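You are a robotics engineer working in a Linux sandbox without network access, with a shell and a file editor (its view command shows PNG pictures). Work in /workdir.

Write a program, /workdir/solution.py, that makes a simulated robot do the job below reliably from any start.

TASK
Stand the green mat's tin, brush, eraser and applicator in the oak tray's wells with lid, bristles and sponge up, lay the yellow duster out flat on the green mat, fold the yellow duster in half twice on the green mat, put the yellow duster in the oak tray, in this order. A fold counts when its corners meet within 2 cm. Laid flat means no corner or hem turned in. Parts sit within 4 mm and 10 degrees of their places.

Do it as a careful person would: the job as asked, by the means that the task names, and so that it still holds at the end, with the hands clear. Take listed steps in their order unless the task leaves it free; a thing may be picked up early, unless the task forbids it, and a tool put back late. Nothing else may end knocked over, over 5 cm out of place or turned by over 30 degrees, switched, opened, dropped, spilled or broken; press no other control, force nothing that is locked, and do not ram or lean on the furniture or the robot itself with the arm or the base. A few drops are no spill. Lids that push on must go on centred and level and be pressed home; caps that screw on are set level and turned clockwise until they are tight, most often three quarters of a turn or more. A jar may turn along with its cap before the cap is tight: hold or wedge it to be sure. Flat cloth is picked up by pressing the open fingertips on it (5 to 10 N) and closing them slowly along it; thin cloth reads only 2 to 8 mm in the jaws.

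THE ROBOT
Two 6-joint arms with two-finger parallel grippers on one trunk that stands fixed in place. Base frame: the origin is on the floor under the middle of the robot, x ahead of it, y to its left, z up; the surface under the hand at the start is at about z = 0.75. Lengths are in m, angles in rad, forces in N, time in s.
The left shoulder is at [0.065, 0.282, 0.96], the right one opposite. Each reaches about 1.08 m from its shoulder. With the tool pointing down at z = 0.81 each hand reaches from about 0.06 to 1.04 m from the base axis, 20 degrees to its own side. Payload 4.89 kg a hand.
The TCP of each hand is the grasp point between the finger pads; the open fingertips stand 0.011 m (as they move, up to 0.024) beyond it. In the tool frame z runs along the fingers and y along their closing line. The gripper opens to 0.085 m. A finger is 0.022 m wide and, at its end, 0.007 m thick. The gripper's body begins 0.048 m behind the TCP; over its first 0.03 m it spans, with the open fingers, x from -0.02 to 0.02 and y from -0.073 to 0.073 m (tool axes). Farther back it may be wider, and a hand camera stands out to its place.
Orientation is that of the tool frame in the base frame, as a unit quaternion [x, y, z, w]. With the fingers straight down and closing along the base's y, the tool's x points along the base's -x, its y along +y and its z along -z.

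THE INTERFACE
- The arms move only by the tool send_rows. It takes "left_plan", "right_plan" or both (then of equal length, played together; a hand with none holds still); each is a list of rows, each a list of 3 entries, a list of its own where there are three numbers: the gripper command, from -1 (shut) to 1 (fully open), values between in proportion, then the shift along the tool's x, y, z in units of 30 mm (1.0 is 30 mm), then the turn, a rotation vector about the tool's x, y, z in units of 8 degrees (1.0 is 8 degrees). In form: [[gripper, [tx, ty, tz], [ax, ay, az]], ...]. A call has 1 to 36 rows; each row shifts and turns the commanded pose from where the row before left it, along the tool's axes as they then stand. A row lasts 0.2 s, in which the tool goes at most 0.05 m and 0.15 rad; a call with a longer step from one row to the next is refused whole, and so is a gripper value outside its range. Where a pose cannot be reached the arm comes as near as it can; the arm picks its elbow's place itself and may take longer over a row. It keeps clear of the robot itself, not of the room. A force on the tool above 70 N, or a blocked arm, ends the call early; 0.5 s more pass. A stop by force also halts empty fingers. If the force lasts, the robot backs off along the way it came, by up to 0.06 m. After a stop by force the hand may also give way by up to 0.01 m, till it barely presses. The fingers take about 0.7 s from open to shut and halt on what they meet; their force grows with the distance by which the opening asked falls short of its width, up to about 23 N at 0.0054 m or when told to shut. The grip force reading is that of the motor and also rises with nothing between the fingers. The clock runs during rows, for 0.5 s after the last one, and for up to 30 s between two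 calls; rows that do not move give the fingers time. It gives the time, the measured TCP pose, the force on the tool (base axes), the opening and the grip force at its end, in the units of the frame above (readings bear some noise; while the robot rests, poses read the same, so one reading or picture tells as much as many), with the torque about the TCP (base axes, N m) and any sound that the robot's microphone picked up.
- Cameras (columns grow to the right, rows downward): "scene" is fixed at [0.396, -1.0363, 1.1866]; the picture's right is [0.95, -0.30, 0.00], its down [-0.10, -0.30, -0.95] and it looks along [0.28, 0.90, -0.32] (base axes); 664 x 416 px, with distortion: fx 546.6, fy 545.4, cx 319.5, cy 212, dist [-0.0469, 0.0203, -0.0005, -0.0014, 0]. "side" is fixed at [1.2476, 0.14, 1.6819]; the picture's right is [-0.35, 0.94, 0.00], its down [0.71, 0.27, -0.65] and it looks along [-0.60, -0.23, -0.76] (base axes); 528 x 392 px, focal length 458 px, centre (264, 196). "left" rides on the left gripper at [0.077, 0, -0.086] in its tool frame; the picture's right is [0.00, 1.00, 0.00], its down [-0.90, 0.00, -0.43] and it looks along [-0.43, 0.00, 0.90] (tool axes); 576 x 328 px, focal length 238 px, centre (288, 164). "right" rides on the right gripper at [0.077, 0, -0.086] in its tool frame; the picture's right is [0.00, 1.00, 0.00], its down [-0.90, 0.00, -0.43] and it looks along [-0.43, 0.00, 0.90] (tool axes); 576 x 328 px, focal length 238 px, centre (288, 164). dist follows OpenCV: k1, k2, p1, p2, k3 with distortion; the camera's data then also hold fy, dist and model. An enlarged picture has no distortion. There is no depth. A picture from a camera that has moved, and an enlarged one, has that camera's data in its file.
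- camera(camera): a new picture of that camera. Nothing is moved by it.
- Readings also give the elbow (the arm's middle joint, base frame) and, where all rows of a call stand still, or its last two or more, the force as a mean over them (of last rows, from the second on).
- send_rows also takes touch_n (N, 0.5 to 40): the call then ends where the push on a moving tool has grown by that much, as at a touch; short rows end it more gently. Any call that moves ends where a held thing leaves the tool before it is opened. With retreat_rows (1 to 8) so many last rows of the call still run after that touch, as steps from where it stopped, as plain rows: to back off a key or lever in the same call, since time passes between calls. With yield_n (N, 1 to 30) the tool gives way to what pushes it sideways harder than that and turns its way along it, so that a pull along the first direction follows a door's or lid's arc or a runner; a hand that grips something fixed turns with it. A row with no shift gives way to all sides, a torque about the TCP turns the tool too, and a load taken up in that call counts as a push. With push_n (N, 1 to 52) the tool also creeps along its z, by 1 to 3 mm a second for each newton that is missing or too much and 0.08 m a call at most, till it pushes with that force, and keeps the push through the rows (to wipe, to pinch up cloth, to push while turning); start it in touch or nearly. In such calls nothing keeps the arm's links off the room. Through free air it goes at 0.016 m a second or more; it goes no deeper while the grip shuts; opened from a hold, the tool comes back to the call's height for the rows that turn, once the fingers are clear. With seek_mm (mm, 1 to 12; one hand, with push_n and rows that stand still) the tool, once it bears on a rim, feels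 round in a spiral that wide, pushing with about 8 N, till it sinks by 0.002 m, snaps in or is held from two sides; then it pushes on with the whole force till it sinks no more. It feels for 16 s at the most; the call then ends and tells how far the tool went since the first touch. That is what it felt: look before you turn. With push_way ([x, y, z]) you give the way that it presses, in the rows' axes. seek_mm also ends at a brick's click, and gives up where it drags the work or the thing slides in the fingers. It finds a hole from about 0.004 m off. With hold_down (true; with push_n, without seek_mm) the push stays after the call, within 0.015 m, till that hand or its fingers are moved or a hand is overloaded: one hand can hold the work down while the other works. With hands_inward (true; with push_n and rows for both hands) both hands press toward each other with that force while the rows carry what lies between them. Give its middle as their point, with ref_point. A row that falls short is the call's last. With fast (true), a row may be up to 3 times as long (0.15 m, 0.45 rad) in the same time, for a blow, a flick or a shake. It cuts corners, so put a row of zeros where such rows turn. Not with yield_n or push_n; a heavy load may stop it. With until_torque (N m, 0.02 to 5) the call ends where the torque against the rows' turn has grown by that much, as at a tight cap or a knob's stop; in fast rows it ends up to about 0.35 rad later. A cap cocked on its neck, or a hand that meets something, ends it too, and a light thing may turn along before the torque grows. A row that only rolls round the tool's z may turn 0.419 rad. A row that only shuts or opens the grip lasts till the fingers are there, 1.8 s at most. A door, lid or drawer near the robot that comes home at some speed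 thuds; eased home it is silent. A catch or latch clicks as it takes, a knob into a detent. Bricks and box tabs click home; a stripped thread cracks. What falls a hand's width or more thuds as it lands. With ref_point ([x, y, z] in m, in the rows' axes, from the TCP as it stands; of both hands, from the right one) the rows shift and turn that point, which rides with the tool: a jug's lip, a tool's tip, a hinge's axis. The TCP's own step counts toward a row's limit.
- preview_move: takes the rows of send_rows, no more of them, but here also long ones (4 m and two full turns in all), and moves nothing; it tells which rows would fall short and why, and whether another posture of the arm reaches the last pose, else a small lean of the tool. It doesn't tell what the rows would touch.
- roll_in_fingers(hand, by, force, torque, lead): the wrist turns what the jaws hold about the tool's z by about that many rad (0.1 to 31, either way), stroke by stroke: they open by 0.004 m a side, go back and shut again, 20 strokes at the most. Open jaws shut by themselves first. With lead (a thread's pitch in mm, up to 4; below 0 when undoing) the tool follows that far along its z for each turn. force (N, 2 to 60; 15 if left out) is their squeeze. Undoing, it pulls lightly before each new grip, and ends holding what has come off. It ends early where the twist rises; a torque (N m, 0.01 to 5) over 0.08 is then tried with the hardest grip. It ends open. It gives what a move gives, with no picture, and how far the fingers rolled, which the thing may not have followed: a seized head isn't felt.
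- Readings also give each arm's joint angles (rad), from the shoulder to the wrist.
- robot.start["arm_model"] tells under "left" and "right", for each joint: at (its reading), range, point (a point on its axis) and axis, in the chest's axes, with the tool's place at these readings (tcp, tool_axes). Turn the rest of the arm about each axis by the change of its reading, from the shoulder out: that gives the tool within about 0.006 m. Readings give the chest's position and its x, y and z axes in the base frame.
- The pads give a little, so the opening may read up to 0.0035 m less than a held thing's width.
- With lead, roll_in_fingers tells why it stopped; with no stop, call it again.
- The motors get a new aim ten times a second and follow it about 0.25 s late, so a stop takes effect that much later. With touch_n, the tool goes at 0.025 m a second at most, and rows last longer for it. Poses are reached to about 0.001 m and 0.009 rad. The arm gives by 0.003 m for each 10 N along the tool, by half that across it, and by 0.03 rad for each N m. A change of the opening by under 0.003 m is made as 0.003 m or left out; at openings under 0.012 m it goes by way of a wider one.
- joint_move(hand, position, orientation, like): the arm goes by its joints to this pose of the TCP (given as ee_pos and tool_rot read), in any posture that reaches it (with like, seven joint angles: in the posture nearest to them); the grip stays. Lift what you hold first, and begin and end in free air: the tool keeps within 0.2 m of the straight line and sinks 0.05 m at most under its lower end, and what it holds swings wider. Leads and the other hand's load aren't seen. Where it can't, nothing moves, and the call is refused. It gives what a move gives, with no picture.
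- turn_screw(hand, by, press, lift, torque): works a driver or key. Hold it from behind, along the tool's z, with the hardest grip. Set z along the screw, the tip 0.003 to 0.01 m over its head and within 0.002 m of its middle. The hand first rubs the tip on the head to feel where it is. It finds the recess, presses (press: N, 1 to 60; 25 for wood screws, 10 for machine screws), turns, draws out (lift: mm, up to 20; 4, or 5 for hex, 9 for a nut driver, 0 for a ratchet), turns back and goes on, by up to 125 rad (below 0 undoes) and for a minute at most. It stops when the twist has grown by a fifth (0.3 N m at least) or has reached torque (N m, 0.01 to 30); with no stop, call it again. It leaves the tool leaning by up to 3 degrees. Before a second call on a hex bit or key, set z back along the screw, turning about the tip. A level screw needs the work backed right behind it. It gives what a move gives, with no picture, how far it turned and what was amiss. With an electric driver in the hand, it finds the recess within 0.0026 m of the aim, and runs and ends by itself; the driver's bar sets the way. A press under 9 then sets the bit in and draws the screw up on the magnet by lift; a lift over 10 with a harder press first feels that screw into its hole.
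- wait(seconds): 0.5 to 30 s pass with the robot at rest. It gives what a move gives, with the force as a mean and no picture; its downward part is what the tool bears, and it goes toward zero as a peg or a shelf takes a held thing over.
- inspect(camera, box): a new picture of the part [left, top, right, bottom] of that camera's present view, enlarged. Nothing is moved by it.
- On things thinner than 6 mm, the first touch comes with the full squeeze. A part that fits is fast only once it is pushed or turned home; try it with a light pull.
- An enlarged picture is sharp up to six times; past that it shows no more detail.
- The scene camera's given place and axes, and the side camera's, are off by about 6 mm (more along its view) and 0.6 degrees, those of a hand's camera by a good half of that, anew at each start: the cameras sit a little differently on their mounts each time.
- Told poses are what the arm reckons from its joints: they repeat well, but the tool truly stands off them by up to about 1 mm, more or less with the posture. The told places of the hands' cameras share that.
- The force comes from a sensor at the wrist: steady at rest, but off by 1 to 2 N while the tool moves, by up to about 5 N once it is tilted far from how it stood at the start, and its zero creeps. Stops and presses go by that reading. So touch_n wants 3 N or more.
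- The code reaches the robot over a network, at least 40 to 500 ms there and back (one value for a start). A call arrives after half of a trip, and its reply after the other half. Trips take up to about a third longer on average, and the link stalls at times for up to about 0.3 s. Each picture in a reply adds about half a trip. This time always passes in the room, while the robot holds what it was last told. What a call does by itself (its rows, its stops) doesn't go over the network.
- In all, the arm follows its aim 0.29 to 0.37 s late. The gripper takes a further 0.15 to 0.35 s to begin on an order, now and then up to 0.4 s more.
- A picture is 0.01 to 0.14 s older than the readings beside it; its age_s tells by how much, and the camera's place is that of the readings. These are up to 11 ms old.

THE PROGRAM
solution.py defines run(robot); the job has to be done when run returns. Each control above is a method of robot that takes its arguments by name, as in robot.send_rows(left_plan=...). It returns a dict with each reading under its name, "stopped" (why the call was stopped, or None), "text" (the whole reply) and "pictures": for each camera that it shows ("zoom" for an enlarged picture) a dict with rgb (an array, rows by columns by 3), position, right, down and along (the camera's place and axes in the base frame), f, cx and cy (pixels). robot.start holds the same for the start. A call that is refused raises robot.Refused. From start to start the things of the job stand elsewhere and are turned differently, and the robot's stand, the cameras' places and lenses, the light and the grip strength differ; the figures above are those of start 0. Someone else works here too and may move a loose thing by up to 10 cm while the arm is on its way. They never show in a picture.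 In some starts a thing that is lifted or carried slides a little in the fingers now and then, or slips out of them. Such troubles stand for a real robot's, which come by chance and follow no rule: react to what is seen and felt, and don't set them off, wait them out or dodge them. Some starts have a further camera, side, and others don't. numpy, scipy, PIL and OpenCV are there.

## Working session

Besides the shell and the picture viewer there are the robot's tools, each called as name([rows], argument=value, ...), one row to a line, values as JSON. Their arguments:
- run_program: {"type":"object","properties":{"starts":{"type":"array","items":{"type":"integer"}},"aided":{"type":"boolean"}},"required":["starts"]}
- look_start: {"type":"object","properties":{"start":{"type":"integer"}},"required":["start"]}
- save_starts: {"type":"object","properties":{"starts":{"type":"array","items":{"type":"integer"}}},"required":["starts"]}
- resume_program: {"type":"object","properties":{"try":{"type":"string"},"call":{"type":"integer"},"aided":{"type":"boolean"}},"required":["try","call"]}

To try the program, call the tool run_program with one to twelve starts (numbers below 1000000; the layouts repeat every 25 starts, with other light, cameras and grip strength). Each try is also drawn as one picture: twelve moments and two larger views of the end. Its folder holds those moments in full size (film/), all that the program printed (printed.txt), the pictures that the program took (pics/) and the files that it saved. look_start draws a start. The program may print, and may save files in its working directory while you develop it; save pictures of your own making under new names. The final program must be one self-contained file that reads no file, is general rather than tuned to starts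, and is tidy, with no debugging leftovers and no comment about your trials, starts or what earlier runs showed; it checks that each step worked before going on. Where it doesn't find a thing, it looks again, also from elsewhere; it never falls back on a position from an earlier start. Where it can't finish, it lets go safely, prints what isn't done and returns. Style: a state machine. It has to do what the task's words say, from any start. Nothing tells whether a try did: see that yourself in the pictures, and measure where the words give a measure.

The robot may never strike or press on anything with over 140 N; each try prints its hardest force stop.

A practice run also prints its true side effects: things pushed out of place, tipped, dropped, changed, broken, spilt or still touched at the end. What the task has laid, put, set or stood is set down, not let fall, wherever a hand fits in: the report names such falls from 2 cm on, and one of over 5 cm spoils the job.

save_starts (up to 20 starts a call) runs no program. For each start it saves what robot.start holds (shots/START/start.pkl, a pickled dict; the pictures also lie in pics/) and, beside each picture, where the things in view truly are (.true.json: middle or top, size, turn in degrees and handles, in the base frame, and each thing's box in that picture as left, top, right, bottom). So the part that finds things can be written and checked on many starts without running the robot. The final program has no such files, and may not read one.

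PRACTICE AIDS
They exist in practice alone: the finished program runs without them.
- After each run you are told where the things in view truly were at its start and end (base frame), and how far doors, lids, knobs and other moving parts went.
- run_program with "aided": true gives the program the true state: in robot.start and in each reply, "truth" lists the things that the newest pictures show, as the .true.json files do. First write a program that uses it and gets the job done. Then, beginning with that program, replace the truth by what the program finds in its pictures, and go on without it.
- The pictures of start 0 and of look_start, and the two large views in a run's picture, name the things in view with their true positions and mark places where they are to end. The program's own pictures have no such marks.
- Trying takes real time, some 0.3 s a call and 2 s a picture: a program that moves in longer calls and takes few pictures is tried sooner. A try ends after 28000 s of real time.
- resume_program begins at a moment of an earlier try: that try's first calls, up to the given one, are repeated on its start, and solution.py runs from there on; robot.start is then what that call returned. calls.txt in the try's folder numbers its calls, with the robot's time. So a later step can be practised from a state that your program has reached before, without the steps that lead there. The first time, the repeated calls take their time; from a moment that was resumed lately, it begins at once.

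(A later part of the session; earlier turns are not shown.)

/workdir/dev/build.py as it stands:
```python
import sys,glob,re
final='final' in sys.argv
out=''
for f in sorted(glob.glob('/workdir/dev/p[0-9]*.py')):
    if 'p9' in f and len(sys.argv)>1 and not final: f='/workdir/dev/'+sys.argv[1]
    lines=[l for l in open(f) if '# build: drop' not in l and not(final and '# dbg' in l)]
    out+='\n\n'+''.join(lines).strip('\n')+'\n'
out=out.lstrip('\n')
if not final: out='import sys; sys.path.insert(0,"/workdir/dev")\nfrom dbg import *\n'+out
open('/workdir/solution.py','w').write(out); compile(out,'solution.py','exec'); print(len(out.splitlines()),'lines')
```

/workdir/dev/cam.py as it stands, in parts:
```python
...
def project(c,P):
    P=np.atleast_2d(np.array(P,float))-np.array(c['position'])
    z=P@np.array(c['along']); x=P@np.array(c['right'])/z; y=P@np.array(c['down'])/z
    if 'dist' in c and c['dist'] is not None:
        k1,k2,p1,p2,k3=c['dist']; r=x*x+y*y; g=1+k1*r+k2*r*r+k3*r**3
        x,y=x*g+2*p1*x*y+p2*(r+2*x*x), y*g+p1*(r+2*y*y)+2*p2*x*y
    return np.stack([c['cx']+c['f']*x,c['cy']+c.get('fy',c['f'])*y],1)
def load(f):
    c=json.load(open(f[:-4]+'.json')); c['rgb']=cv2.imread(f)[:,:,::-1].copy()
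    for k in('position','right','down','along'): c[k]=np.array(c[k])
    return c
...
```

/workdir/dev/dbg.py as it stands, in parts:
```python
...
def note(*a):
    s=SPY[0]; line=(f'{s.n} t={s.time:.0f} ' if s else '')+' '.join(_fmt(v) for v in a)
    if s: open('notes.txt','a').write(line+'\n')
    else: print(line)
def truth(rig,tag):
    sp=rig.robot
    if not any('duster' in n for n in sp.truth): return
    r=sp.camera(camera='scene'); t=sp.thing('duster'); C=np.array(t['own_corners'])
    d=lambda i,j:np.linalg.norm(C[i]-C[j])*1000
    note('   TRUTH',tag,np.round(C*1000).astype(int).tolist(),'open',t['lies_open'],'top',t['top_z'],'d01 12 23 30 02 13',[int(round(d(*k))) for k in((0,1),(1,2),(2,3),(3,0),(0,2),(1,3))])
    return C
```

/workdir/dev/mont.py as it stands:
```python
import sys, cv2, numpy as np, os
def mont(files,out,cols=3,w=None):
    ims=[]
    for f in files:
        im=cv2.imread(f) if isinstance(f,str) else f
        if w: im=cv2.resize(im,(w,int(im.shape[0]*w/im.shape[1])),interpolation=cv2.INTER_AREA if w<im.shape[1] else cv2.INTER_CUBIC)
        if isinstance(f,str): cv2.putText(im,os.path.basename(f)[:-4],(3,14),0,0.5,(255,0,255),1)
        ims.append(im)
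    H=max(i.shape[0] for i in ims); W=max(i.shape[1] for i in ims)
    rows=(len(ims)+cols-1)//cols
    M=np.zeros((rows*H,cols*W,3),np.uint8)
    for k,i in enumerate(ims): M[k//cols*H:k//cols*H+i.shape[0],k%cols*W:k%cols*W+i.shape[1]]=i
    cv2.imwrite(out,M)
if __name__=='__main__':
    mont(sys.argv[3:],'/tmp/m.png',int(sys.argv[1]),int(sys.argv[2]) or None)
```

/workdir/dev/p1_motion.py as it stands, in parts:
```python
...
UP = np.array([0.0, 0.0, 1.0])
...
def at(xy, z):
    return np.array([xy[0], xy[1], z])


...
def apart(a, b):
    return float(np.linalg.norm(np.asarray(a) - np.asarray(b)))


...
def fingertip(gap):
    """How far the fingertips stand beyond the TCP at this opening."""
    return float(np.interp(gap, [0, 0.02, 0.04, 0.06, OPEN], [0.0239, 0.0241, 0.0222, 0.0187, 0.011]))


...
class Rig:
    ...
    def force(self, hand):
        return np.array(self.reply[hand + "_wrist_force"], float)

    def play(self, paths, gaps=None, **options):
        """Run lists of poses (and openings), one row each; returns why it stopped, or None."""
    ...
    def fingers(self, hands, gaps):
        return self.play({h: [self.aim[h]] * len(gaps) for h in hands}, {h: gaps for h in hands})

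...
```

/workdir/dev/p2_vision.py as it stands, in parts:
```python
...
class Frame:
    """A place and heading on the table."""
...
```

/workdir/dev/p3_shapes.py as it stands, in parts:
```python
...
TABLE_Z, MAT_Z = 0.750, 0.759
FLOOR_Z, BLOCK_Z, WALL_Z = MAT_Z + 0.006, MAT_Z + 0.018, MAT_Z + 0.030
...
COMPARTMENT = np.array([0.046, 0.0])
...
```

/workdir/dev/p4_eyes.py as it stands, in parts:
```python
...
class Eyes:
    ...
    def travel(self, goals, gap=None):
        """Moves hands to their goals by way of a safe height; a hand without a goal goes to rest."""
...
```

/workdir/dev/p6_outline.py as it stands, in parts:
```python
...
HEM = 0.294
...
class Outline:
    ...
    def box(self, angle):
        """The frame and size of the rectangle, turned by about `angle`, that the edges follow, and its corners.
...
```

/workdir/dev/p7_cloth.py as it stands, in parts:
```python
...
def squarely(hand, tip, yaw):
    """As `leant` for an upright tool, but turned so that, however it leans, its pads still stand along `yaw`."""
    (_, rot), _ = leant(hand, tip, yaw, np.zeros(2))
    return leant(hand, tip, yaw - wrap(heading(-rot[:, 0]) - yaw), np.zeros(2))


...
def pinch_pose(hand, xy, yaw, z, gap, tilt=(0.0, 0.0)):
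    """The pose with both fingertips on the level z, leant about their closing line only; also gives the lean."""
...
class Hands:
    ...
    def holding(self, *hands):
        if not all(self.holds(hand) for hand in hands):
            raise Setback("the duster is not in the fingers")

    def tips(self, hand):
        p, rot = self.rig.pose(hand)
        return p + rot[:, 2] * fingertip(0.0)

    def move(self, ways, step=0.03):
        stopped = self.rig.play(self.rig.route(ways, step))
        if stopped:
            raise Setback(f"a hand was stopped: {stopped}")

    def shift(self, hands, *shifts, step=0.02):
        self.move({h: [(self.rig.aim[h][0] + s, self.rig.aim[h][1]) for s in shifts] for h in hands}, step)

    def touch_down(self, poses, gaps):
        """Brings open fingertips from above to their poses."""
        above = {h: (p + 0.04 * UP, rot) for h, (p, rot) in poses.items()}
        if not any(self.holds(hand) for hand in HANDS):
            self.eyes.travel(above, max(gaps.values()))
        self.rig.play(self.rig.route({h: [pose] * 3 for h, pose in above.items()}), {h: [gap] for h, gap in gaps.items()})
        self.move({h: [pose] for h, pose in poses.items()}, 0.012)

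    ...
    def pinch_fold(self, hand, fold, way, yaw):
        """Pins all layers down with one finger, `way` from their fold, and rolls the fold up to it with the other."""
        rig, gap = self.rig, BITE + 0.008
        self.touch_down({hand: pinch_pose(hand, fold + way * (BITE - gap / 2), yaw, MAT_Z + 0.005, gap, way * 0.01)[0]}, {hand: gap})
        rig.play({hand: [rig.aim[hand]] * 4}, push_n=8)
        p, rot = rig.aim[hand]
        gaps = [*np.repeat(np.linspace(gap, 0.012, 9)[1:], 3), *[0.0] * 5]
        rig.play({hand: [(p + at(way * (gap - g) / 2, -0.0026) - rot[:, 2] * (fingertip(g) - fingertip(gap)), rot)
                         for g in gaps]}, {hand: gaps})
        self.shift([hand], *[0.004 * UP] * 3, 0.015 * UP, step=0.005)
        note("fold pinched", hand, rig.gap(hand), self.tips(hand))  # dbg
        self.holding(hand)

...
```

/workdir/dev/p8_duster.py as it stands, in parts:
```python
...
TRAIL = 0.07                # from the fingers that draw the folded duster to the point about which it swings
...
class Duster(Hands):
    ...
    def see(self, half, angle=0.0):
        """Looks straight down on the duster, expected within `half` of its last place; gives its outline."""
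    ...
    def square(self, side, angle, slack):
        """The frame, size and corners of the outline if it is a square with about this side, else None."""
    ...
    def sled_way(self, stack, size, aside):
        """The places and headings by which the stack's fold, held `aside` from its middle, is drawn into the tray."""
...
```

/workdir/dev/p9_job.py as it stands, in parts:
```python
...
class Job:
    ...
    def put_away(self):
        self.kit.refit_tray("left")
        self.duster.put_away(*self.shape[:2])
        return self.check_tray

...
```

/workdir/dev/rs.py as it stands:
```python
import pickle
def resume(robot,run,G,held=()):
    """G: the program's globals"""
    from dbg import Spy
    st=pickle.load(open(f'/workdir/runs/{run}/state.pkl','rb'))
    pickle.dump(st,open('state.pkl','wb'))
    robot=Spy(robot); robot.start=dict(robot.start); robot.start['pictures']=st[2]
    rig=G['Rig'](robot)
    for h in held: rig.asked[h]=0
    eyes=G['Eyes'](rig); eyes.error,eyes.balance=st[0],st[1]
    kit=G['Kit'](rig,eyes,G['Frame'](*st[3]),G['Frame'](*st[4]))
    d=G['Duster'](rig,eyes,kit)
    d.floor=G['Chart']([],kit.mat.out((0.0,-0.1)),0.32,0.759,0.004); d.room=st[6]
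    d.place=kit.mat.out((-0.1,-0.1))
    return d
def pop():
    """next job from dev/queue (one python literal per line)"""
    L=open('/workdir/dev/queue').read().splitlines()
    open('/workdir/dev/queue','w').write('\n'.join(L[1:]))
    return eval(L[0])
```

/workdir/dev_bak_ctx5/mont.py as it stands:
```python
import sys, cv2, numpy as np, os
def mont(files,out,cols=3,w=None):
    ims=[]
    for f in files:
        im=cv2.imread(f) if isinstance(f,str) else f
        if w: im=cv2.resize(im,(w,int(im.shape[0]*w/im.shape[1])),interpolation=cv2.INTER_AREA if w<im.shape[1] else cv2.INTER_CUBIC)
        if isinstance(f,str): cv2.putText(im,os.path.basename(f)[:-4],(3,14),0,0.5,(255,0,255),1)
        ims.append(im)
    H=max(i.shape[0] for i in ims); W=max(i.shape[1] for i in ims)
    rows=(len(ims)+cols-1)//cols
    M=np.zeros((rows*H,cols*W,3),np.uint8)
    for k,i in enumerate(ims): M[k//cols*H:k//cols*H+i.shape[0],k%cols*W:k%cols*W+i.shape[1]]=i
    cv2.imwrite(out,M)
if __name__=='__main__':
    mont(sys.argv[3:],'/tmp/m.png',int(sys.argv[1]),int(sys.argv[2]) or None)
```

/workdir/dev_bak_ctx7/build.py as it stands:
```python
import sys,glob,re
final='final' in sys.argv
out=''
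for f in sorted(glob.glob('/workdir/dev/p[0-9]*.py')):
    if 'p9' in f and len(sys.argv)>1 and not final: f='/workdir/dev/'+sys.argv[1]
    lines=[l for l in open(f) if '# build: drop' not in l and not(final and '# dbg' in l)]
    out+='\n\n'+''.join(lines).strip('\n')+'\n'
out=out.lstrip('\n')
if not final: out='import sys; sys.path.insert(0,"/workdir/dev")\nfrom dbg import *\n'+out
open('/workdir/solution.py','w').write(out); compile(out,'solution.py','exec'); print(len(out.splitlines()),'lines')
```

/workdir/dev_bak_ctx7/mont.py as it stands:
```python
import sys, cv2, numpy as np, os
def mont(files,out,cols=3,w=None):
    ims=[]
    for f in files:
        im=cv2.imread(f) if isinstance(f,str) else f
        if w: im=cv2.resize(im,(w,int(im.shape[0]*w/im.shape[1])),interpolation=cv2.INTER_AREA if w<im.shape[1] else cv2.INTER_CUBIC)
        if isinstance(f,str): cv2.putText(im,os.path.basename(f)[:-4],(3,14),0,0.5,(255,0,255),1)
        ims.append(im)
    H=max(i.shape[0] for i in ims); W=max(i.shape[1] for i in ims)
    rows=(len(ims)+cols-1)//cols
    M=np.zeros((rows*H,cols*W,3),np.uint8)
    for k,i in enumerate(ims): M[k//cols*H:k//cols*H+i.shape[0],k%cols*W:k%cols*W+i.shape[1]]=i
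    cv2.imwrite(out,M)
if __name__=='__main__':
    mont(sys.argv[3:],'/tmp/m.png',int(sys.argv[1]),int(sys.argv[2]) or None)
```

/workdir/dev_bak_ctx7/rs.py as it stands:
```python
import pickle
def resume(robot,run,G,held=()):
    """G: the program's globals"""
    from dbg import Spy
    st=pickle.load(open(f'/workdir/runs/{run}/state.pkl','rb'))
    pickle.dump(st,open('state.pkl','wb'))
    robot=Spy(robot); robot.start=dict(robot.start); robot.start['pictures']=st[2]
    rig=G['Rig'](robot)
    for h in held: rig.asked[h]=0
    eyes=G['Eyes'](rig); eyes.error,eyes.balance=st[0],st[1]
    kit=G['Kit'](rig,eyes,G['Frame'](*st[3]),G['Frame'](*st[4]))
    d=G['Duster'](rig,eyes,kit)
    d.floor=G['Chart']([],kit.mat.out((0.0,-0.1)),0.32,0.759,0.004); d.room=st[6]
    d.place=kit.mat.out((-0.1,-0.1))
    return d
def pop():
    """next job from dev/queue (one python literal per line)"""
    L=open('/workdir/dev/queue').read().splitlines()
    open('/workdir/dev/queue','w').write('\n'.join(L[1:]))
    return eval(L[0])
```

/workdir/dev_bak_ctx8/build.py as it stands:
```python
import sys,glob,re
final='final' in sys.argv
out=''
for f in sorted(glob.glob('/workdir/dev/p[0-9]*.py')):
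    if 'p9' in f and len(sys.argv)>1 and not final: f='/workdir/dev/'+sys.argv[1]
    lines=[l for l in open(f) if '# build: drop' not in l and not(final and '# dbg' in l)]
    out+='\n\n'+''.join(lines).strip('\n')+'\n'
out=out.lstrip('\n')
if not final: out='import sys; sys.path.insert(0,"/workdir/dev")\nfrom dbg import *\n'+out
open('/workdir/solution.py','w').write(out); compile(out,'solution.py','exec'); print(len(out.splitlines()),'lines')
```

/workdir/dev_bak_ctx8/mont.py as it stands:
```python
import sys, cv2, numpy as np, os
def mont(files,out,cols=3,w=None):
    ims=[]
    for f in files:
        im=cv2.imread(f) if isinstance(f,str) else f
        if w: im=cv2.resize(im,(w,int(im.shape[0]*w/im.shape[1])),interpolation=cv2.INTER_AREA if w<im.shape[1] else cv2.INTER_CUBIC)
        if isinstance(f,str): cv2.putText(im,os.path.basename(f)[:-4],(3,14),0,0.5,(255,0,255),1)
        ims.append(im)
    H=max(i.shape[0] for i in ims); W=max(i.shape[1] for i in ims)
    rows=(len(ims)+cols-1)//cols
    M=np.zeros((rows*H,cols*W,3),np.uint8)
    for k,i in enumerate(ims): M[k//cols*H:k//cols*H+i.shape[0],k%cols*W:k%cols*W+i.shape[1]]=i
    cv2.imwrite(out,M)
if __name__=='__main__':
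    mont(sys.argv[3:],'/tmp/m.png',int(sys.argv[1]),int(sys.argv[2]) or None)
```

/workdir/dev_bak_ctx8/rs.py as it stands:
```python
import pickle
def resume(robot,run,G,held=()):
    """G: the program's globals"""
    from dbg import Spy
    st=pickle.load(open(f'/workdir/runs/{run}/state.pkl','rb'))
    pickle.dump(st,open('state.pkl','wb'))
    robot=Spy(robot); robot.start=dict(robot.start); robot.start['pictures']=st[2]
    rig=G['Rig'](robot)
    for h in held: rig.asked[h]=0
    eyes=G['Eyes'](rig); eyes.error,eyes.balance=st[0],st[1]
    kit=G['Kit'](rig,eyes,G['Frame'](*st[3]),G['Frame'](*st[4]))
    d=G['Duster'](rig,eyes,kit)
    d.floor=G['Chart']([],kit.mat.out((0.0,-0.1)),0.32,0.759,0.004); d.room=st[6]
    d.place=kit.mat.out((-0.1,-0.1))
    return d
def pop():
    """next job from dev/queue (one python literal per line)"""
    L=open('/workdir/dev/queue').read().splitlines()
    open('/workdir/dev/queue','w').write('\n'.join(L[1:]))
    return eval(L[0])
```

```bash
cd /workdir; cat dev/e11.py; cat dev/pb.py; ls runs | tail -12; cat dev/pc.py
```

```text
from rs import resume,pop
def zoomscene(d,point,half):
    import json,glob
    c=json.load(open(sorted(glob.glob('/workdir/runs/050_start20/pics/*scene.json'))[-1]))
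    from cam import project
    u,v=project(c,point)[0]; s=c['f']*half/apart(point,c['position'])
    return d.rig.robot.inspect(camera='scene',box=[int(u-1.5*s),int(v-s),int(u+1.5*s),int(v+s)])
def rel(d,tag,pic=True):
    if pic: zoomscene(d,d.tips('right')+(-0.02,-0.03,0.0),0.06)
    d.rig.robot.camera(camera='scene'); C=np.array(d.rig.robot.thing('duster')['own_corners'])
    note(tag,'gap',d.rig.gap('right'),'F',d.rig.force('right'),'tips',d.tips('right')*1000,'x of layers top..bottom',np.round(C[[3,0,1,2],0]*1000),'y',np.round(C[[3,0,1,2],1]*1000))
def run(robot):
    bite,back,tilt,push,slide,pull=pop()
    d=resume(robot,'038_start20',globals()); note(bite,back,tilt,push,slide)
    stack,size=Frame((0.7013,-0.367),math.radians(1.19)),np.array([0.1497,0.1482])
    rig=d.rig; hand='right'; way=-stack.axes[0]; e=stack.out((size[0]/2,0)); yaw=stack.angle-math.pi/2
    if pull:
        xy=stack.out((-size[0]/2+0.03,-size[1]/2+0.022))
        d.touch_down({hand:pinch_pose(hand,xy,yaw,MAT_Z+0.005,0.0)[0]},0.0)
        rig.play({hand: [rig.aim[hand]] * 4}, push_n=pull[0])
        for _ in range(2):
            p, rot = rig.aim[hand]
            rig.play({hand:[(p+at(way*pull[1]/2*k/4,0),rot) for k in (1,2,3,4,4)]},push_n=pull[0]); rel(d,'pulled',False)
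        d.shift([hand],0.03*UP); rel(d,'free')
    gap=bite+0.008
    d.touch_down({hand: pinch_pose(hand, e + way * (bite-back - gap / 2), yaw, MAT_Z+0.005, gap, way * tilt)[0]}, gap)
    rig.play({hand: [rig.aim[hand]] * 4}, push_n=3 if back else push); rel(d,'down')
    if back:
        p, rot = rig.aim[hand]
        rig.play({hand:[(p+at(way*back*k/5,0),rot) for k in (1,2,3,4,5,5)]},push_n=3); rel(d,'stroked')
        rig.play({hand: [rig.aim[hand]] * 3}, push_n=push)
    p, rot = rig.aim[hand]; p=p-UP*push*0.0003
    gaps=list(np.repeat(list(np.linspace(gap,0.012,round((gap-0.012)/0.004)+1)[1:])+[0.0],3))+[0.0]*2
    path = [(p + at(way, -tilt) * (gap - g) / 2 + at(way,0)*slide*(gap-g)/gap - rot[:, 2] * (fingertip(g) - fingertip(gap)), rot) for g in gaps]
    rig.play({hand: path}, {hand: gaps}); rel(d,'closed')
    d.shift([hand], *[0.004 * UP] * 3,0.015*UP,step=0.005); rel(d,'lifted')
    d.shift([hand], at(-0.07*way,0),step=0.012); rel(d,'dragged')
"""pb.py COLS WIDTH RUN:tag[:from-to] ... : hand picture before each note line with the tag ('box'), or scene picture at TRUTH lines ('@hang')"""
import sys,glob,re; sys.path.insert(0,'/workdir/dev')
import cv2,numpy as np
def pics(run):
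    L=[l.split() for l in open(f'/workdir/runs/{run}/log.txt') if l.split()[1] in('camera','inspect')]
    fs=sorted([f for f in glob.glob(f'/workdir/runs/{run}/pics/*.png') if '/000_' not in f],key=lambda f:int(f.split('/')[-1].split('_')[0]))
    fs=[f for f in fs]
    return L,fs
ims=[]
W=int(sys.argv[2]); C=int(sys.argv[1])
for a in sys.argv[3:]:
    p=a.split(':'); run=p[0]; lo,hi=map(int,p[2].split('-')) if len(p)>2 else (0,99999)
    L,fs=pics(run); fs=fs[-len(L):]
    for l in open(f'/workdir/runs/{run}/notes.txt'):
        w=l.split(); n=int(w[0])
        if not lo<=n<=hi: continue
        for tag in p[1].split(','):
            if tag[0]=='@' and w[2]=='TRUTH' and w[3]==tag[1:]: k=max(i for i,x in enumerate(L) if int(x[0])<=n)
            elif w[2]==tag: k=max(i for i,x in enumerate(L) if int(x[0])<=n and 'scene' not in x[3] and 'side' not in x[3])
            else: continue
            im=cv2.imread(fs[k])
            if tag[0]=='@':
                hsv=cv2.cvtColor(im,cv2.COLOR_BGR2HSV); m=cv2.morphologyEx(cv2.inRange(hsv,(20,130,90),(32,255,255)),cv2.MORPH_OPEN,np.ones((3,3)))
                c,lab,st,cen=cv2.connectedComponentsWithStats(m)
                if c>1:
                    j=1+st[1:,4].argmax(); cx,cy=cen[j]; h=max(70,int(max(st[j,2]/1.75,st[j,3])*0.7)); w2=int(h*1.756)
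                    im=cv2.getRectSubPix(im,(2*w2,2*h),(cx,cy))
            im=cv2.resize(im,(W,W*328//576),interpolation=cv2.INTER_CUBIC if im.shape[1]<W else cv2.INTER_AREA); cv2.putText(im,f'{run[9:]}:{n} {tag}',(3,16),0,0.55,(255,0,255),2); ims.append(im)
while len(ims)%C: ims.append(ims[0]*0)
cv2.imwrite('/tmp/m.png',np.vstack([np.hstack(ims[i:i+C]) for i in range(0,len(ims),C)]))
070_start20
070_start4
070_start6
071_start0
071_start12
071_start19
071_start20
071_start23
071_start4
071_start6
071_start7
072_start20
from p8_duster import *  # build: drop
import pickle, os


def begin(robot):
    robot = Spy(robot)
    rig = Rig(robot)
    eyes = Eyes(rig)
    pictures = eyes.overview({h: (0.57, 0.22 * SIDE[h] - 0.05) for h in HANDS})
    mat = spot_mat(pictures)
    tray = spot_tray(eyes.overview({"left": mat.out((-0.15, 0.2))}))
    kit = Kit(rig, eyes, mat, tray)
    for hand in HANDS:
        kit.tray = eyes.calibrate(hand, kit.tray)
    d = Duster(rig, eyes, kit)
    d.chart_mat()
    lens = {h: robot.start["pictures"][h] for h in HANDS}
    pickle.dump((eyes.error, eyes.balance, lens, (mat.centre, mat.angle), (kit.tray.centre, kit.tray.angle), d.floor.rgb, d.room), open("state.pkl", "wb"))
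    return d


def run(robot):
    d = begin(robot)
    try:
        d.lay_diagonal(d.pick_tip(0))
        for k in range(3):
            d.see(0.2)
            truth(d.rig, "laid")
            if not d.lay_by_hem():
                return
            frame, size, corners = d.measure(0.19, d.kit.mat.angle + 0.2, "flat")
            if k and size.min() > 0.275:
                break
        d.fold_across(frame, corners)
        frame, size, corners = d.measure(0.16, d.kit.mat.angle, "strip")
        d.fold_along(frame, size)
        frame, size, corners = d.measure(0.1, d.kit.mat.angle, "stack")
    except Setback as why:
        note("SETBACK", why)
        truth(d.rig, "end")
```

```bash
cd /workdir/dev
cat > e13.py <<'E'
from rs import resume,pop
def zoomscene(d,point,half):
    import json,glob
    c=json.load(open(sorted(glob.glob('/workdir/runs/050_start20/pics/*scene.json'))[-1]))
    from cam import project
    u,v=project(c,point)[0]; s=c['f']*half/apart(point,c['position'])
    return d.rig.robot.inspect(camera='scene',box=[int(u-1.5*s),int(v-s),int(u+1.5*s),int(v+s)])
def run(robot):
    global BITE
    BITE,push,tilt=pop()
    d=resume(robot,'038_start20',globals()); rig=d.rig
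    rig.robot.camera(camera='scene'); note(BITE,push,tilt)
    def pinch_fold(hand, fold, way, yaw):
        gap=BITE+0.012
        d.touch_down({hand: pinch_pose(hand, fold + way * (BITE - gap / 2), yaw, MAT_Z + 0.005, gap, way * tilt)[0]}, {hand: gap})
        rig.play({hand: [rig.aim[hand]] * 4}, push_n=push); zoomscene(d,d.tips(hand),0.05); truth(rig,'pin')
        p, rot = rig.aim[hand]
        gaps = [*np.repeat(np.linspace(gap, 0.012, round((gap-0.012)/0.004)+1)[1:], 3), *[0.0] * 5]
        rig.play({hand: [(p + at(way * (gap - g) / 2, -0.0003*push) - rot[:, 2] * (fingertip(g) - fingertip(gap)), rot) for g in gaps]}, {hand: gaps})
        zoomscene(d,d.tips(hand),0.05)
        d.shift([hand], *[0.004 * UP] * 3, 0.015 * UP, step=0.005)
        note("fold pinched", hand, rig.gap(hand), d.tips(hand)); zoomscene(d,d.tips(hand),0.05)
        d.holding(hand)
    d.pinch_fold=pinch_fold
    truth(rig,'start')
    d.put_away(Frame((0.7013,-0.367),math.radians(1.19)),np.array([0.1497,0.1482]))
    d.see(0.11,0); d.square(HEM/2,0,0.018)
E
echo "(0.018,6,0.01)" > queue; python3 build.py e13.py
```

```text
1588 lines
```

resume_program(try="055_start20", call=182, aided=true)

```text
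start 20: the program crashed; ended at 387 s after 13 calls; force stops 0; side effects: none; picture: runs/073_start20/film.png
truly, at the start (base frame, m): red dubbin tin middle [0.654, 0.109, 0.773], turned -142.0 degrees; goat-hair buffing brush middle [0.611, -0.043, 0.779], turned -93.0 degrees; sponge-tipped applicator middle [0.642, -0.142, 0.794], turned -90.0 degrees; suede eraser middle [0.589, -0.167, 0.781], turned -71.0 degrees; yellow duster middle [0.697, 0.272, 0.767], its own corners [[0.594, 0.292, 0.767], [0.609, 0.218, 0.76], [0.791, 0.275, 0.751], [0.755, 0.376, 0.759]], 28% lying open; green mat top [0.8, -0.36, 0.759], turned 180.0 degrees; oak tray top [0.908, -0.025, 0.765], turned 180.0 degrees; green mat middle [0.8, -0.24, 0.754], turned -90.0 degrees; steel applicator holder middle [0.642, -0.142, 0.766], turned -90.0 degrees; canvas white lid middle [0.9, 0.26, 0.764], turned -105.0 degrees; canvas white tin middle [0.9, 0.26, 0.758], turned -105.0 degrees; oak valet tray middle [0.862, -0.025, 0.774], turned -90.0 degrees; black polish dauber middle [0.912, 0.38, 0.764], turned 10.0 degrees; black polish lid middle [0.91, 0.16, 0.764], turned -80.0 degrees; black polish tin middle [0.91, 0.16, 0.758], turned -80.0 degrees; white-bristled dauber middle [0.913, 0.44, 0.764], turned 5.0 degrees
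truly, at the end (base frame, m): red dubbin tin middle [0.654, 0.109, 0.773], turned -142.0 degrees; goat-hair buffing brush middle [0.611, -0.043, 0.779], turned -93.0 degrees; sponge-tipped applicator middle [0.642, -0.142, 0.794], turned -90.0 degrees; suede eraser middle [0.584, -0.152, 0.781], turned -81.0 degrees; yellow duster middle [0.701, -0.369, 0.762], its own corners [[0.631, -0.437, 0.763], [0.635, -0.442, 0.76], [0.634, -0.441, 0.76], [0.641, -0.438, 0.768]], 27% lying open; green mat top [0.8, -0.36, 0.759], turned 180.0 degrees; oak tray top [0.908, -0.025, 0.765], turned 180.0 degrees; green mat middle [0.8, -0.24, 0.754], turned -90.0 degrees; steel applicator holder middle [0.642, -0.142, 0.766], turned -90.0 degrees; black-bristled shoe brush middle [0.881, -0.681, 0.768], turned -108.0 degrees; oak valet tray middle [0.862, -0.025, 0.774], turned -90.0 degrees; beige rag middle [0.742, -0.719, 0.767], its own corners [[0.753, -0.725, 0.753], [0.825, -0.766, 0.753], [0.674, -0.822, 0.757], [0.67, -0.679, 0.753]], 38% lying open; left black boot middle [1.076, -0.697, 0.835], turned 1.0 degrees
Traceback (most recent call last):
  File "solution.py", line 1587, in run
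    d.put_away(Frame((0.7013,-0.367),math.radians(1.19)),np.array([0.1497,0.1482]))
    ~~~~~~~~~~^^^^^^^^^^^^^^^^^^^^^^^^^^^^^^^^^^^^^^^^^^^^^^^^^^^^^^^^^^^^^^^^^^^^^
  File "solution.py", line 1531, in put_away
    self.pinch_fold(hand, fold, -stack.axes[0], stack.angle + twist)
    ~~~~~~~~~~~~~~~^^^^^^^^^^^^^^^^^^^^^^^^^^^^^^^^^^^^^^^^^^^^^^^^^
  File "solution.py", line 1584, in pinch_fold
    d.holding(hand)
    ~~~~~~~~~^^^^^^
  File "solution.py", line 1053, in holding
    raise Setback("the duster is not in the fingers")
<run_path>.Setback: the duster is not in the fingers
```

```bash
cd /workdir; cut -c1-200 runs/073_start20/notes.txt; ls runs/073_start20/pics | tail -12
```

```text
1 t=370 0.018 6 0.01
2 t=370    TRUTH start [[630 -437 763] [635 -442 760] [634 -441 760] [639 -438 768]] open 0.26 top 0.779 d01 12 23 30 02 13 [8 1 10 10 6 10]
9 t=380    TRUTH pin [[630 -437 763] [635 -442 760] [634 -441 760] [639 -438 768]] open 0.27 top 0.781 d01 12 23 30 02 13 [8 1 10 10 6 10]
12 t=387 fold pinched right 0 [0.759 -0.3656 0.7727]
220_scene.json
220_scene.png
221_scene.json
221_scene.png
227_zoom.json
227_zoom.png
228_scene.json
228_scene.png
230_zoom.json
230_zoom.png
232_zoom.json
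232_zoom.png
```

```bash
cd /workdir; python3 dev/mont.py 3 560 runs/073_start20/pics/{227,230,232}_zoom.png
```

```text
(no output)
```

View /tmp/m.png

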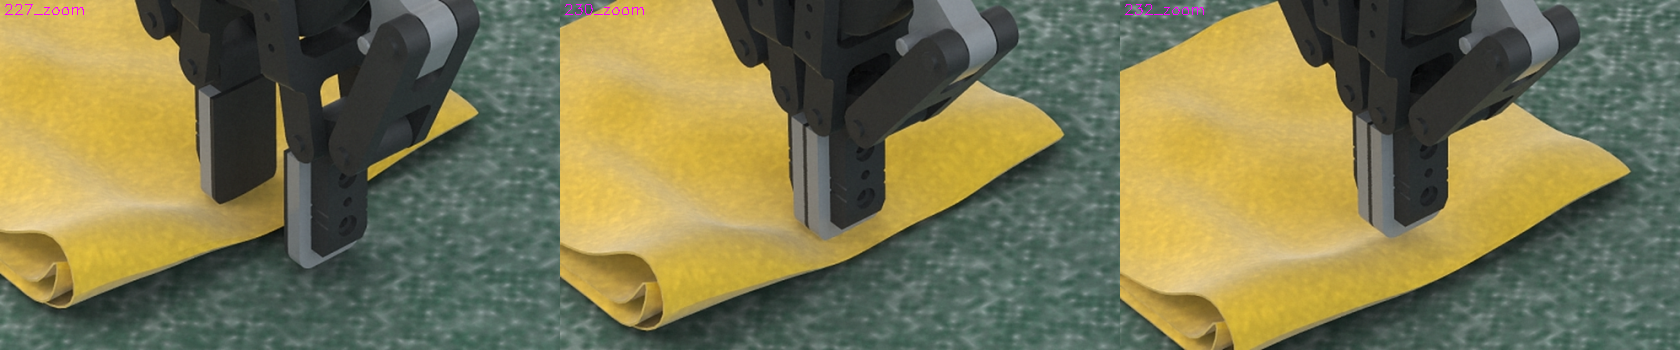

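```bash
cd /workdir/dev
cat > e14.py <<'E'
from rs import resume,pop
def zoomscene(d,point,half,cam='scene'):
    import json,glob
    c=json.load(open(sorted(glob.glob('/workdir/runs/050_start20/pics/*%s.json'%cam))[-1]))
    from cam import project
    u,v=project(c,point)[0]; s=c['f']*half/apart(point,c['position'])
    return d.rig.robot.inspect(camera=cam,box=[int(u-1.5*s),int(v-s),int(u+1.5*s),int(v+s)])
def run(robot):
    global BITE
    BITE,push,inside=pop()
    d=resume(robot,'038_start20',globals()); rig=d.rig
    rig.robot.camera(camera='scene'); note(BITE,push,inside)
    truth(rig,'start')
    d.put_away(Frame((0.7013,-0.367),math.radians(1.19)),np.array([0.1497,0.1482]))
    d.see(0.11,0); fr,size,corners=d.outline.box(0.0); note('out',fr.centre,fr.angle,size); truth(rig,'tray')
    hand='right'
    xy=fr.out((size[0]/2-0.035,-size[1]/2+inside))
    poses=[pinch_pose(hand,xy,0.0,FLOOR_Z+h,0.0)[0] for h in (0.05,0.006)]
    d.eyes.travel({hand:poses[0]},0.0); d.move({hand:poses[1:]},0.006)
    rig.play({hand: [rig.aim[hand]] * 4}, push_n=push); truth(rig,'pressed')
    for _ in range(5):
        p, rot = rig.aim[hand]
        rig.play({hand:[(p+np.array([0,-0.01,0])*k/4,rot) for k in (1,2,3,4,4)]},push_n=push); note(d.tips(hand)*1000,rig.force(hand)); truth(rig,'stroke')
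    d.shift([hand],0.04*UP)
    d.see(0.11,0); truth(rig,'end')
E
echo "(0.042,3,0.06)" > queue; python3 build.py e14.py
```

```text
1586 lines
```

resume_program(try="055_start20", call=182, aided=true)

```text
start 20: the program ran to its end; ended at 437 s after 39 calls; force stops 0; side effects: none; picture: runs/074_start20/film.png
truly, at the start (base frame, m): red dubbin tin middle [0.654, 0.109, 0.773], turned -142.0 degrees; goat-hair buffing brush middle [0.611, -0.043, 0.779], turned -93.0 degrees; sponge-tipped applicator middle [0.642, -0.142, 0.794], turned -90.0 degrees; suede eraser middle [0.589, -0.167, 0.781], turned -71.0 degrees; yellow duster middle [0.697, 0.272, 0.767], its own corners [[0.594, 0.292, 0.767], [0.609, 0.218, 0.76], [0.791, 0.275, 0.751], [0.755, 0.376, 0.759]], 28% lying open; green mat top [0.8, -0.36, 0.759], turned 180.0 degrees; oak tray top [0.908, -0.025, 0.765], turned 180.0 degrees; green mat middle [0.8, -0.24, 0.754], turned -90.0 degrees; steel applicator holder middle [0.642, -0.142, 0.766], turned -90.0 degrees; canvas white lid middle [0.9, 0.26, 0.764], turned -105.0 degrees; canvas white tin middle [0.9, 0.26, 0.758], turned -105.0 degrees; oak valet tray middle [0.862, -0.025, 0.774], turned -90.0 degrees; black polish dauber middle [0.912, 0.38, 0.764], turned 10.0 degrees; black polish lid middle [0.91, 0.16, 0.764], turned -80.0 degrees; black polish tin middle [0.91, 0.16, 0.758], turned -80.0 degrees; white-bristled dauber middle [0.913, 0.44, 0.764], turned 5.0 degrees
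truly, at the end (base frame, m): red dubbin tin middle [0.654, 0.109, 0.773], turned -142.0 degrees; goat-hair buffing brush middle [0.611, -0.043, 0.779], turned -93.0 degrees; sponge-tipped applicator middle [0.642, -0.142, 0.794], turned -90.0 degrees; suede eraser middle [0.584, -0.152, 0.781], turned -81.0 degrees; yellow duster middle [0.919, -0.056, 0.77], its own corners [[0.968, -0.122, 0.769], [0.972, -0.121, 0.766], [0.975, -0.119, 0.766], [0.978, -0.108, 0.791]], 25% lying open; green mat top [0.8, -0.36, 0.759], turned 180.0 degrees; oak tray top [0.908, -0.025, 0.765], turned 180.0 degrees; oak valet tray middle [0.862, -0.025, 0.774], turned -90.0 degrees; green mat middle [0.8, -0.24, 0.754], turned -90.0 degrees; black polish lid middle [0.91, 0.16, 0.764], turned -80.0 degrees; steel applicator holder middle [0.642, -0.142, 0.766], turned -90.0 degrees; brown polish lid middle [1.0, 0.22, 0.764], turned -60.0 degrees; brown polish tin middle [1.0, 0.22, 0.758], turned -60.0 degrees; canvas white lid middle [0.9, 0.26, 0.764], turned -105.0 degrees; canvas white tin middle [0.9, 0.26, 0.758], turned -105.0 degrees; neutral wax lid middle [1.01, 0.31, 0.764], turned -90.0 degrees
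```

```bash
cd /workdir; cut -c1-200 runs/074_start20/notes.txt; ls runs/074_start20/pics | grep zoom.png | tail -2
```

```text
1 t=370 0.042 3 0.06
2 t=370    TRUTH start [[630 -437 763] [635 -442 760] [634 -441 760] [639 -438 768]] open 0.26 top 0.779 d01 12 23 30 02 13 [8 1 10 10 6 10]
9 t=389 fold pinched right 0.0024 [0.7352 -0.3657 0.7704]
9 t=389 sled right -1.571 0.1692 [0.03395 0.0005619]
10 t=389    TRUTH pinched [[620 -437 762] [625 -442 761] [632 -442 759] [638 -437 766]] open 0.23 top 0.794 d01 12 23 30 02 13 [7 7 10 18 13 15]
13 t=402    TRUTH in [[979 -93 772] [984 -93 767] [984 -91 766] [984 -57 772]] open 0.25 top 0.804 d01 12 23 30 02 13 [7 2 35 36 8 36]
18 t=410 out [0.9095 -0.01704] 0.06274 [0.1503 0.1591]
19 t=410    TRUTH tray [[979 -93 772] [984 -93 767] [984 -91 766] [985 -57 772]] open 0.28 top 0.789 d01 12 23 30 02 13 [7 2 35 36 8 36]
24 t=420    TRUTH pressed [[979 -93 772] [984 -93 767] [984 -91 766] [985 -57 773]] open 0.27 top 0.789 d01 12 23 30 02 13 [7 2 35 37 8 37]
25 t=422 [960.1 -43.11 770.0] [0.2 0.7 3.1]
26 t=422    TRUTH stroke [[975 -104 771] [981 -105 767] [981 -102 766] [984 -69 773]] open 0.27 top 0.789 d01 12 23 30 02 13 [7 3 34 36 8 37]
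27 t=424 [960.4 -53.71 770.0] [-0.7 0.4 2.5]
28 t=424    TRUTH stroke [[971 -116 771] [976 -117 767] [977 -115 766] [982 -82 773]] open 0.27 top 0.789 d01 12 23 30 02 13 [6 2 34 36 8 36]
29 t=426 [960.7 -62.71 770.0] [-0.4 0.9 2.8]
30 t=426    TRUTH stroke [[969 -122 771] [975 -122 766] [975 -122 765] [981 -92 776]] open 0.27 top 0.789 d01 12 23 30 02 13 [8 1 33 33 8 32]
31 t=428 [960.3 -72.81 769.9] [-0.2 0.9 2.7]
32 t=428    TRUTH stroke [[968 -122 770] [972 -122 767] [975 -121 766] [979 -100 784]] open 0.26 top 0.789 d01 12 23 30 02 13 [5 3 28 28 8 29]
33 t=430 [960.9 -83.21 769.9] [-0.2 0.7 3.2]
34 t=430    TRUTH stroke [[968 -122 769] [972 -120 766] [975 -119 766] [979 -108 788]] open 0.25 top 0.791 d01 12 23 30 02 13 [5 3 25 26 8 26]
39 t=437    TRUTH end [[968 -122 769] [972 -121 766] [975 -119 766] [978 -108 791]] open 0.25 top 0.792 d01 12 23 30 02 13 [5 4 27 28 8 29]
237_zoom.png
257_zoom.png
```

```bash
cd /workdir; python3 dev/mont.py 2 640 runs/074_start20/pics/{237,257}_zoom.png
```

```text
(no output)
```

View /tmp/m.png

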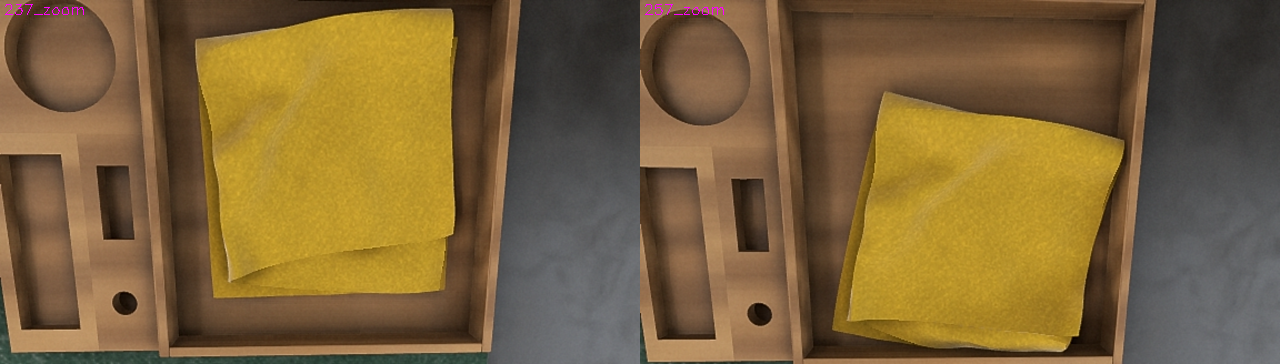

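```bash
cd /workdir/dev
cat > e15.py <<'E'
from rs import resume,pop
def zoomscene(d,point,half,cam='scene'):
    import json,glob
    c=json.load(open(sorted(glob.glob('/workdir/runs/050_start20/pics/*%s.json'%cam))[-1]))
    from cam import project
    u,v=project(c,point)[0]; s=c['f']*half/apart(point,c['position'])
    return d.rig.robot.inspect(camera=cam,box=[int(u-1.5*s),int(v-s),int(u+1.5*s),int(v+s)])
def run(robot):
    global BITE,TRAIL,TRAY_LAY
    BITE,gap,push=pop(); TRAIL=0.09
    TRAY_LAY=((-0.21, 0.779), (-0.125, 0.807), (-0.05, 0.807), (0.01, 0.802), (0.06, 0.785), (0.072, 0.776))
    d=resume(robot,'038_start20',globals()); rig=d.rig
    rig.robot.camera(camera='scene'); note(BITE,gap,push)
    truth(rig,'start')
    stack,size=Frame((0.7013,-0.367),math.radians(1.19)),np.array([0.1497,0.1482])
    hand='right'; xy=stack.out((size[0]/2-BITE,0.0))
    d.touch_down({hand: pinch_pose(hand, xy, stack.angle, MAT_Z + 0.005, gap)[0]}, {hand: gap})
    rig.play({hand: [rig.aim[hand]] * 3}, push_n=push); zoomscene(d,d.tips(hand),0.07)
    rig.play({hand: [rig.aim[hand]] * 4},{hand:np.array([3,2,1,0])*gap/3}, push_n=push); truth(rig,'shut'); zoomscene(d,d.tips(hand),0.07)
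    d.shift([hand], *[0.004 * UP] * 3, 0.015 * UP, step=0.005); note('gap',rig.gap(hand)); truth(rig,'lifted'); zoomscene(d,d.tips(hand),0.07)
    d.holding(hand)
    poses=[squarely(hand,tip,a)[0] for tip,a in d.sled_way(stack,size,0.0)]
    d.move({hand:poses[:2]},0.012); truth(rig,'tow')
    d.move({hand:poses[2:10]},0.012); truth(rig,'turned'); zoomscene(d,d.tips(hand)-(0,0.06,0.02),0.09)
    d.move({hand:poses[10:]},0.012); truth(rig,'in')
    rig.fingers([hand],[0.03]); d.shift([hand],0.03*UP,0.08*UP)
    d.place=d.kit.tray.out(COMPARTMENT); d.see(0.11,0); d.square(HEM/2,0,0.018)
E
echo "(0.006,0.036,7)" > queue; python3 build.py e15.py
```

```text
1588 lines
```

resume_program(try="055_start20", call=182, aided=true)

```text
start 20: the program ran to its end; ended at 415 s after 27 calls; force stops 0; side effects: none; picture: runs/075_start20/film.png
truly, at the start (base frame, m): red dubbin tin middle [0.654, 0.109, 0.773], turned -142.0 degrees; goat-hair buffing brush middle [0.611, -0.043, 0.779], turned -93.0 degrees; sponge-tipped applicator middle [0.642, -0.142, 0.794], turned -90.0 degrees; suede eraser middle [0.589, -0.167, 0.781], turned -71.0 degrees; yellow duster middle [0.697, 0.272, 0.767], its own corners [[0.594, 0.292, 0.767], [0.609, 0.218, 0.76], [0.791, 0.275, 0.751], [0.755, 0.376, 0.759]], 28% lying open; green mat top [0.8, -0.36, 0.759], turned 180.0 degrees; oak tray top [0.908, -0.025, 0.765], turned 180.0 degrees; green mat middle [0.8, -0.24, 0.754], turned -90.0 degrees; steel applicator holder middle [0.642, -0.142, 0.766], turned -90.0 degrees; canvas white lid middle [0.9, 0.26, 0.764], turned -105.0 degrees; canvas white tin middle [0.9, 0.26, 0.758], turned -105.0 degrees; oak valet tray middle [0.862, -0.025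, 0.774], turned -90.0 degrees; black polish dauber middle [0.912, 0.38, 0.764], turned 10.0 degrees; black polish lid middle [0.91, 0.16, 0.764], turned -80.0 degrees; black polish tin middle [0.91, 0.16, 0.758], turned -80.0 degrees; white-bristled dauber middle [0.913, 0.44, 0.764], turned 5.0 degrees
truly, at the end (base frame, m): red dubbin tin middle [0.654, 0.109, 0.773], turned -142.0 degrees; goat-hair buffing brush middle [0.611, -0.043, 0.779], turned -93.0 degrees; sponge-tipped applicator middle [0.642, -0.142, 0.794], turned -90.0 degrees; suede eraser middle [0.584, -0.152, 0.781], turned -81.0 degrees; yellow duster middle [0.907, -0.036, 0.77], its own corners [[0.971, -0.112, 0.771], [0.975, -0.114, 0.766], [0.974, -0.114, 0.766], [0.97, -0.074, 0.772]], 27% lying open; green mat top [0.8, -0.36, 0.759], turned 180.0 degrees; oak tray top [0.908, -0.025, 0.765], turned 180.0 degrees; oak valet tray middle [0.862, -0.025, 0.774], turned -90.0 degrees; green mat middle [0.8, -0.24, 0.754], turned -90.0 degrees; black polish lid middle [0.91, 0.16, 0.764], turned -80.0 degrees; steel applicator holder middle [0.642, -0.142, 0.766], turned -90.0 degrees; brown polish lid middle [1.0, 0.22, 0.764], turned -60.0 degrees; brown polish tin middle [1.0, 0.22, 0.758], turned -60.0 degrees; canvas white lid middle [0.9, 0.26, 0.764], turned -105.0 degrees; canvas white tin middle [0.9, 0.26, 0.758], turned -105.0 degrees
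```

```bash
cd /workdir; cut -c1-200 runs/075_start20/notes.txt; python3 dev/mont.py 3 560 $(ls runs/075_start20/pics/*zoom.png | tail -5)
```

```text
1 t=370 0.006 0.036 7
2 t=370    TRUTH start [[630 -437 763] [635 -442 760] [634 -441 760] [639 -438 768]] open 0.26 top 0.779 d01 12 23 30 02 13 [8 1 10 10 6 10]
10 t=386    TRUTH shut [[632 -438 764] [635 -443 760] [634 -442 759] [646 -437 768]] open 0.26 top 0.794 d01 12 23 30 02 13 [7 2 16 15 7 15]
12 t=389 gap 0.0015
13 t=389    TRUTH lifted [[634 -438 763] [638 -444 760] [637 -443 760] [654 -435 765]] open 0.24 top 0.802 d01 12 23 30 02 13 [8 1 19 20 7 19]
16 t=392    TRUTH tow [[672 -436 763] [676 -442 760] [675 -441 760] [693 -433 765]] open 0.24 top 0.803 d01 12 23 30 02 13 [8 1 20 21 7 20]
18 t=399    TRUTH turned [[956 -285 763] [962 -283 760] [961 -284 760] [953 -250 764]] open 0.23 top 0.819 d01 12 23 30 02 13 [7 1 35 35 6 34]
21 t=404    TRUTH in [[971 -113 771] [975 -116 766] [974 -115 766] [970 -73 771]] open 0.25 top 0.804 d01 12 23 30 02 13 [7 1 42 40 6 44]
26 t=414 box [0.9043 -0.03724] 0.1986 [150.1 152.3] corners [[0.01732 -2.047] [-6.129 0.3784] [-8.151 4.678] [-4.678 -7.113]] fill 0.996
27 t=414    TRUTH box [[971 -112 771] [975 -114 766] [974 -114 766] [970 -74 772]] open 0.27 top 0.795 d01 12 23 30 02 13 [7 1 41 38 6 41]
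```

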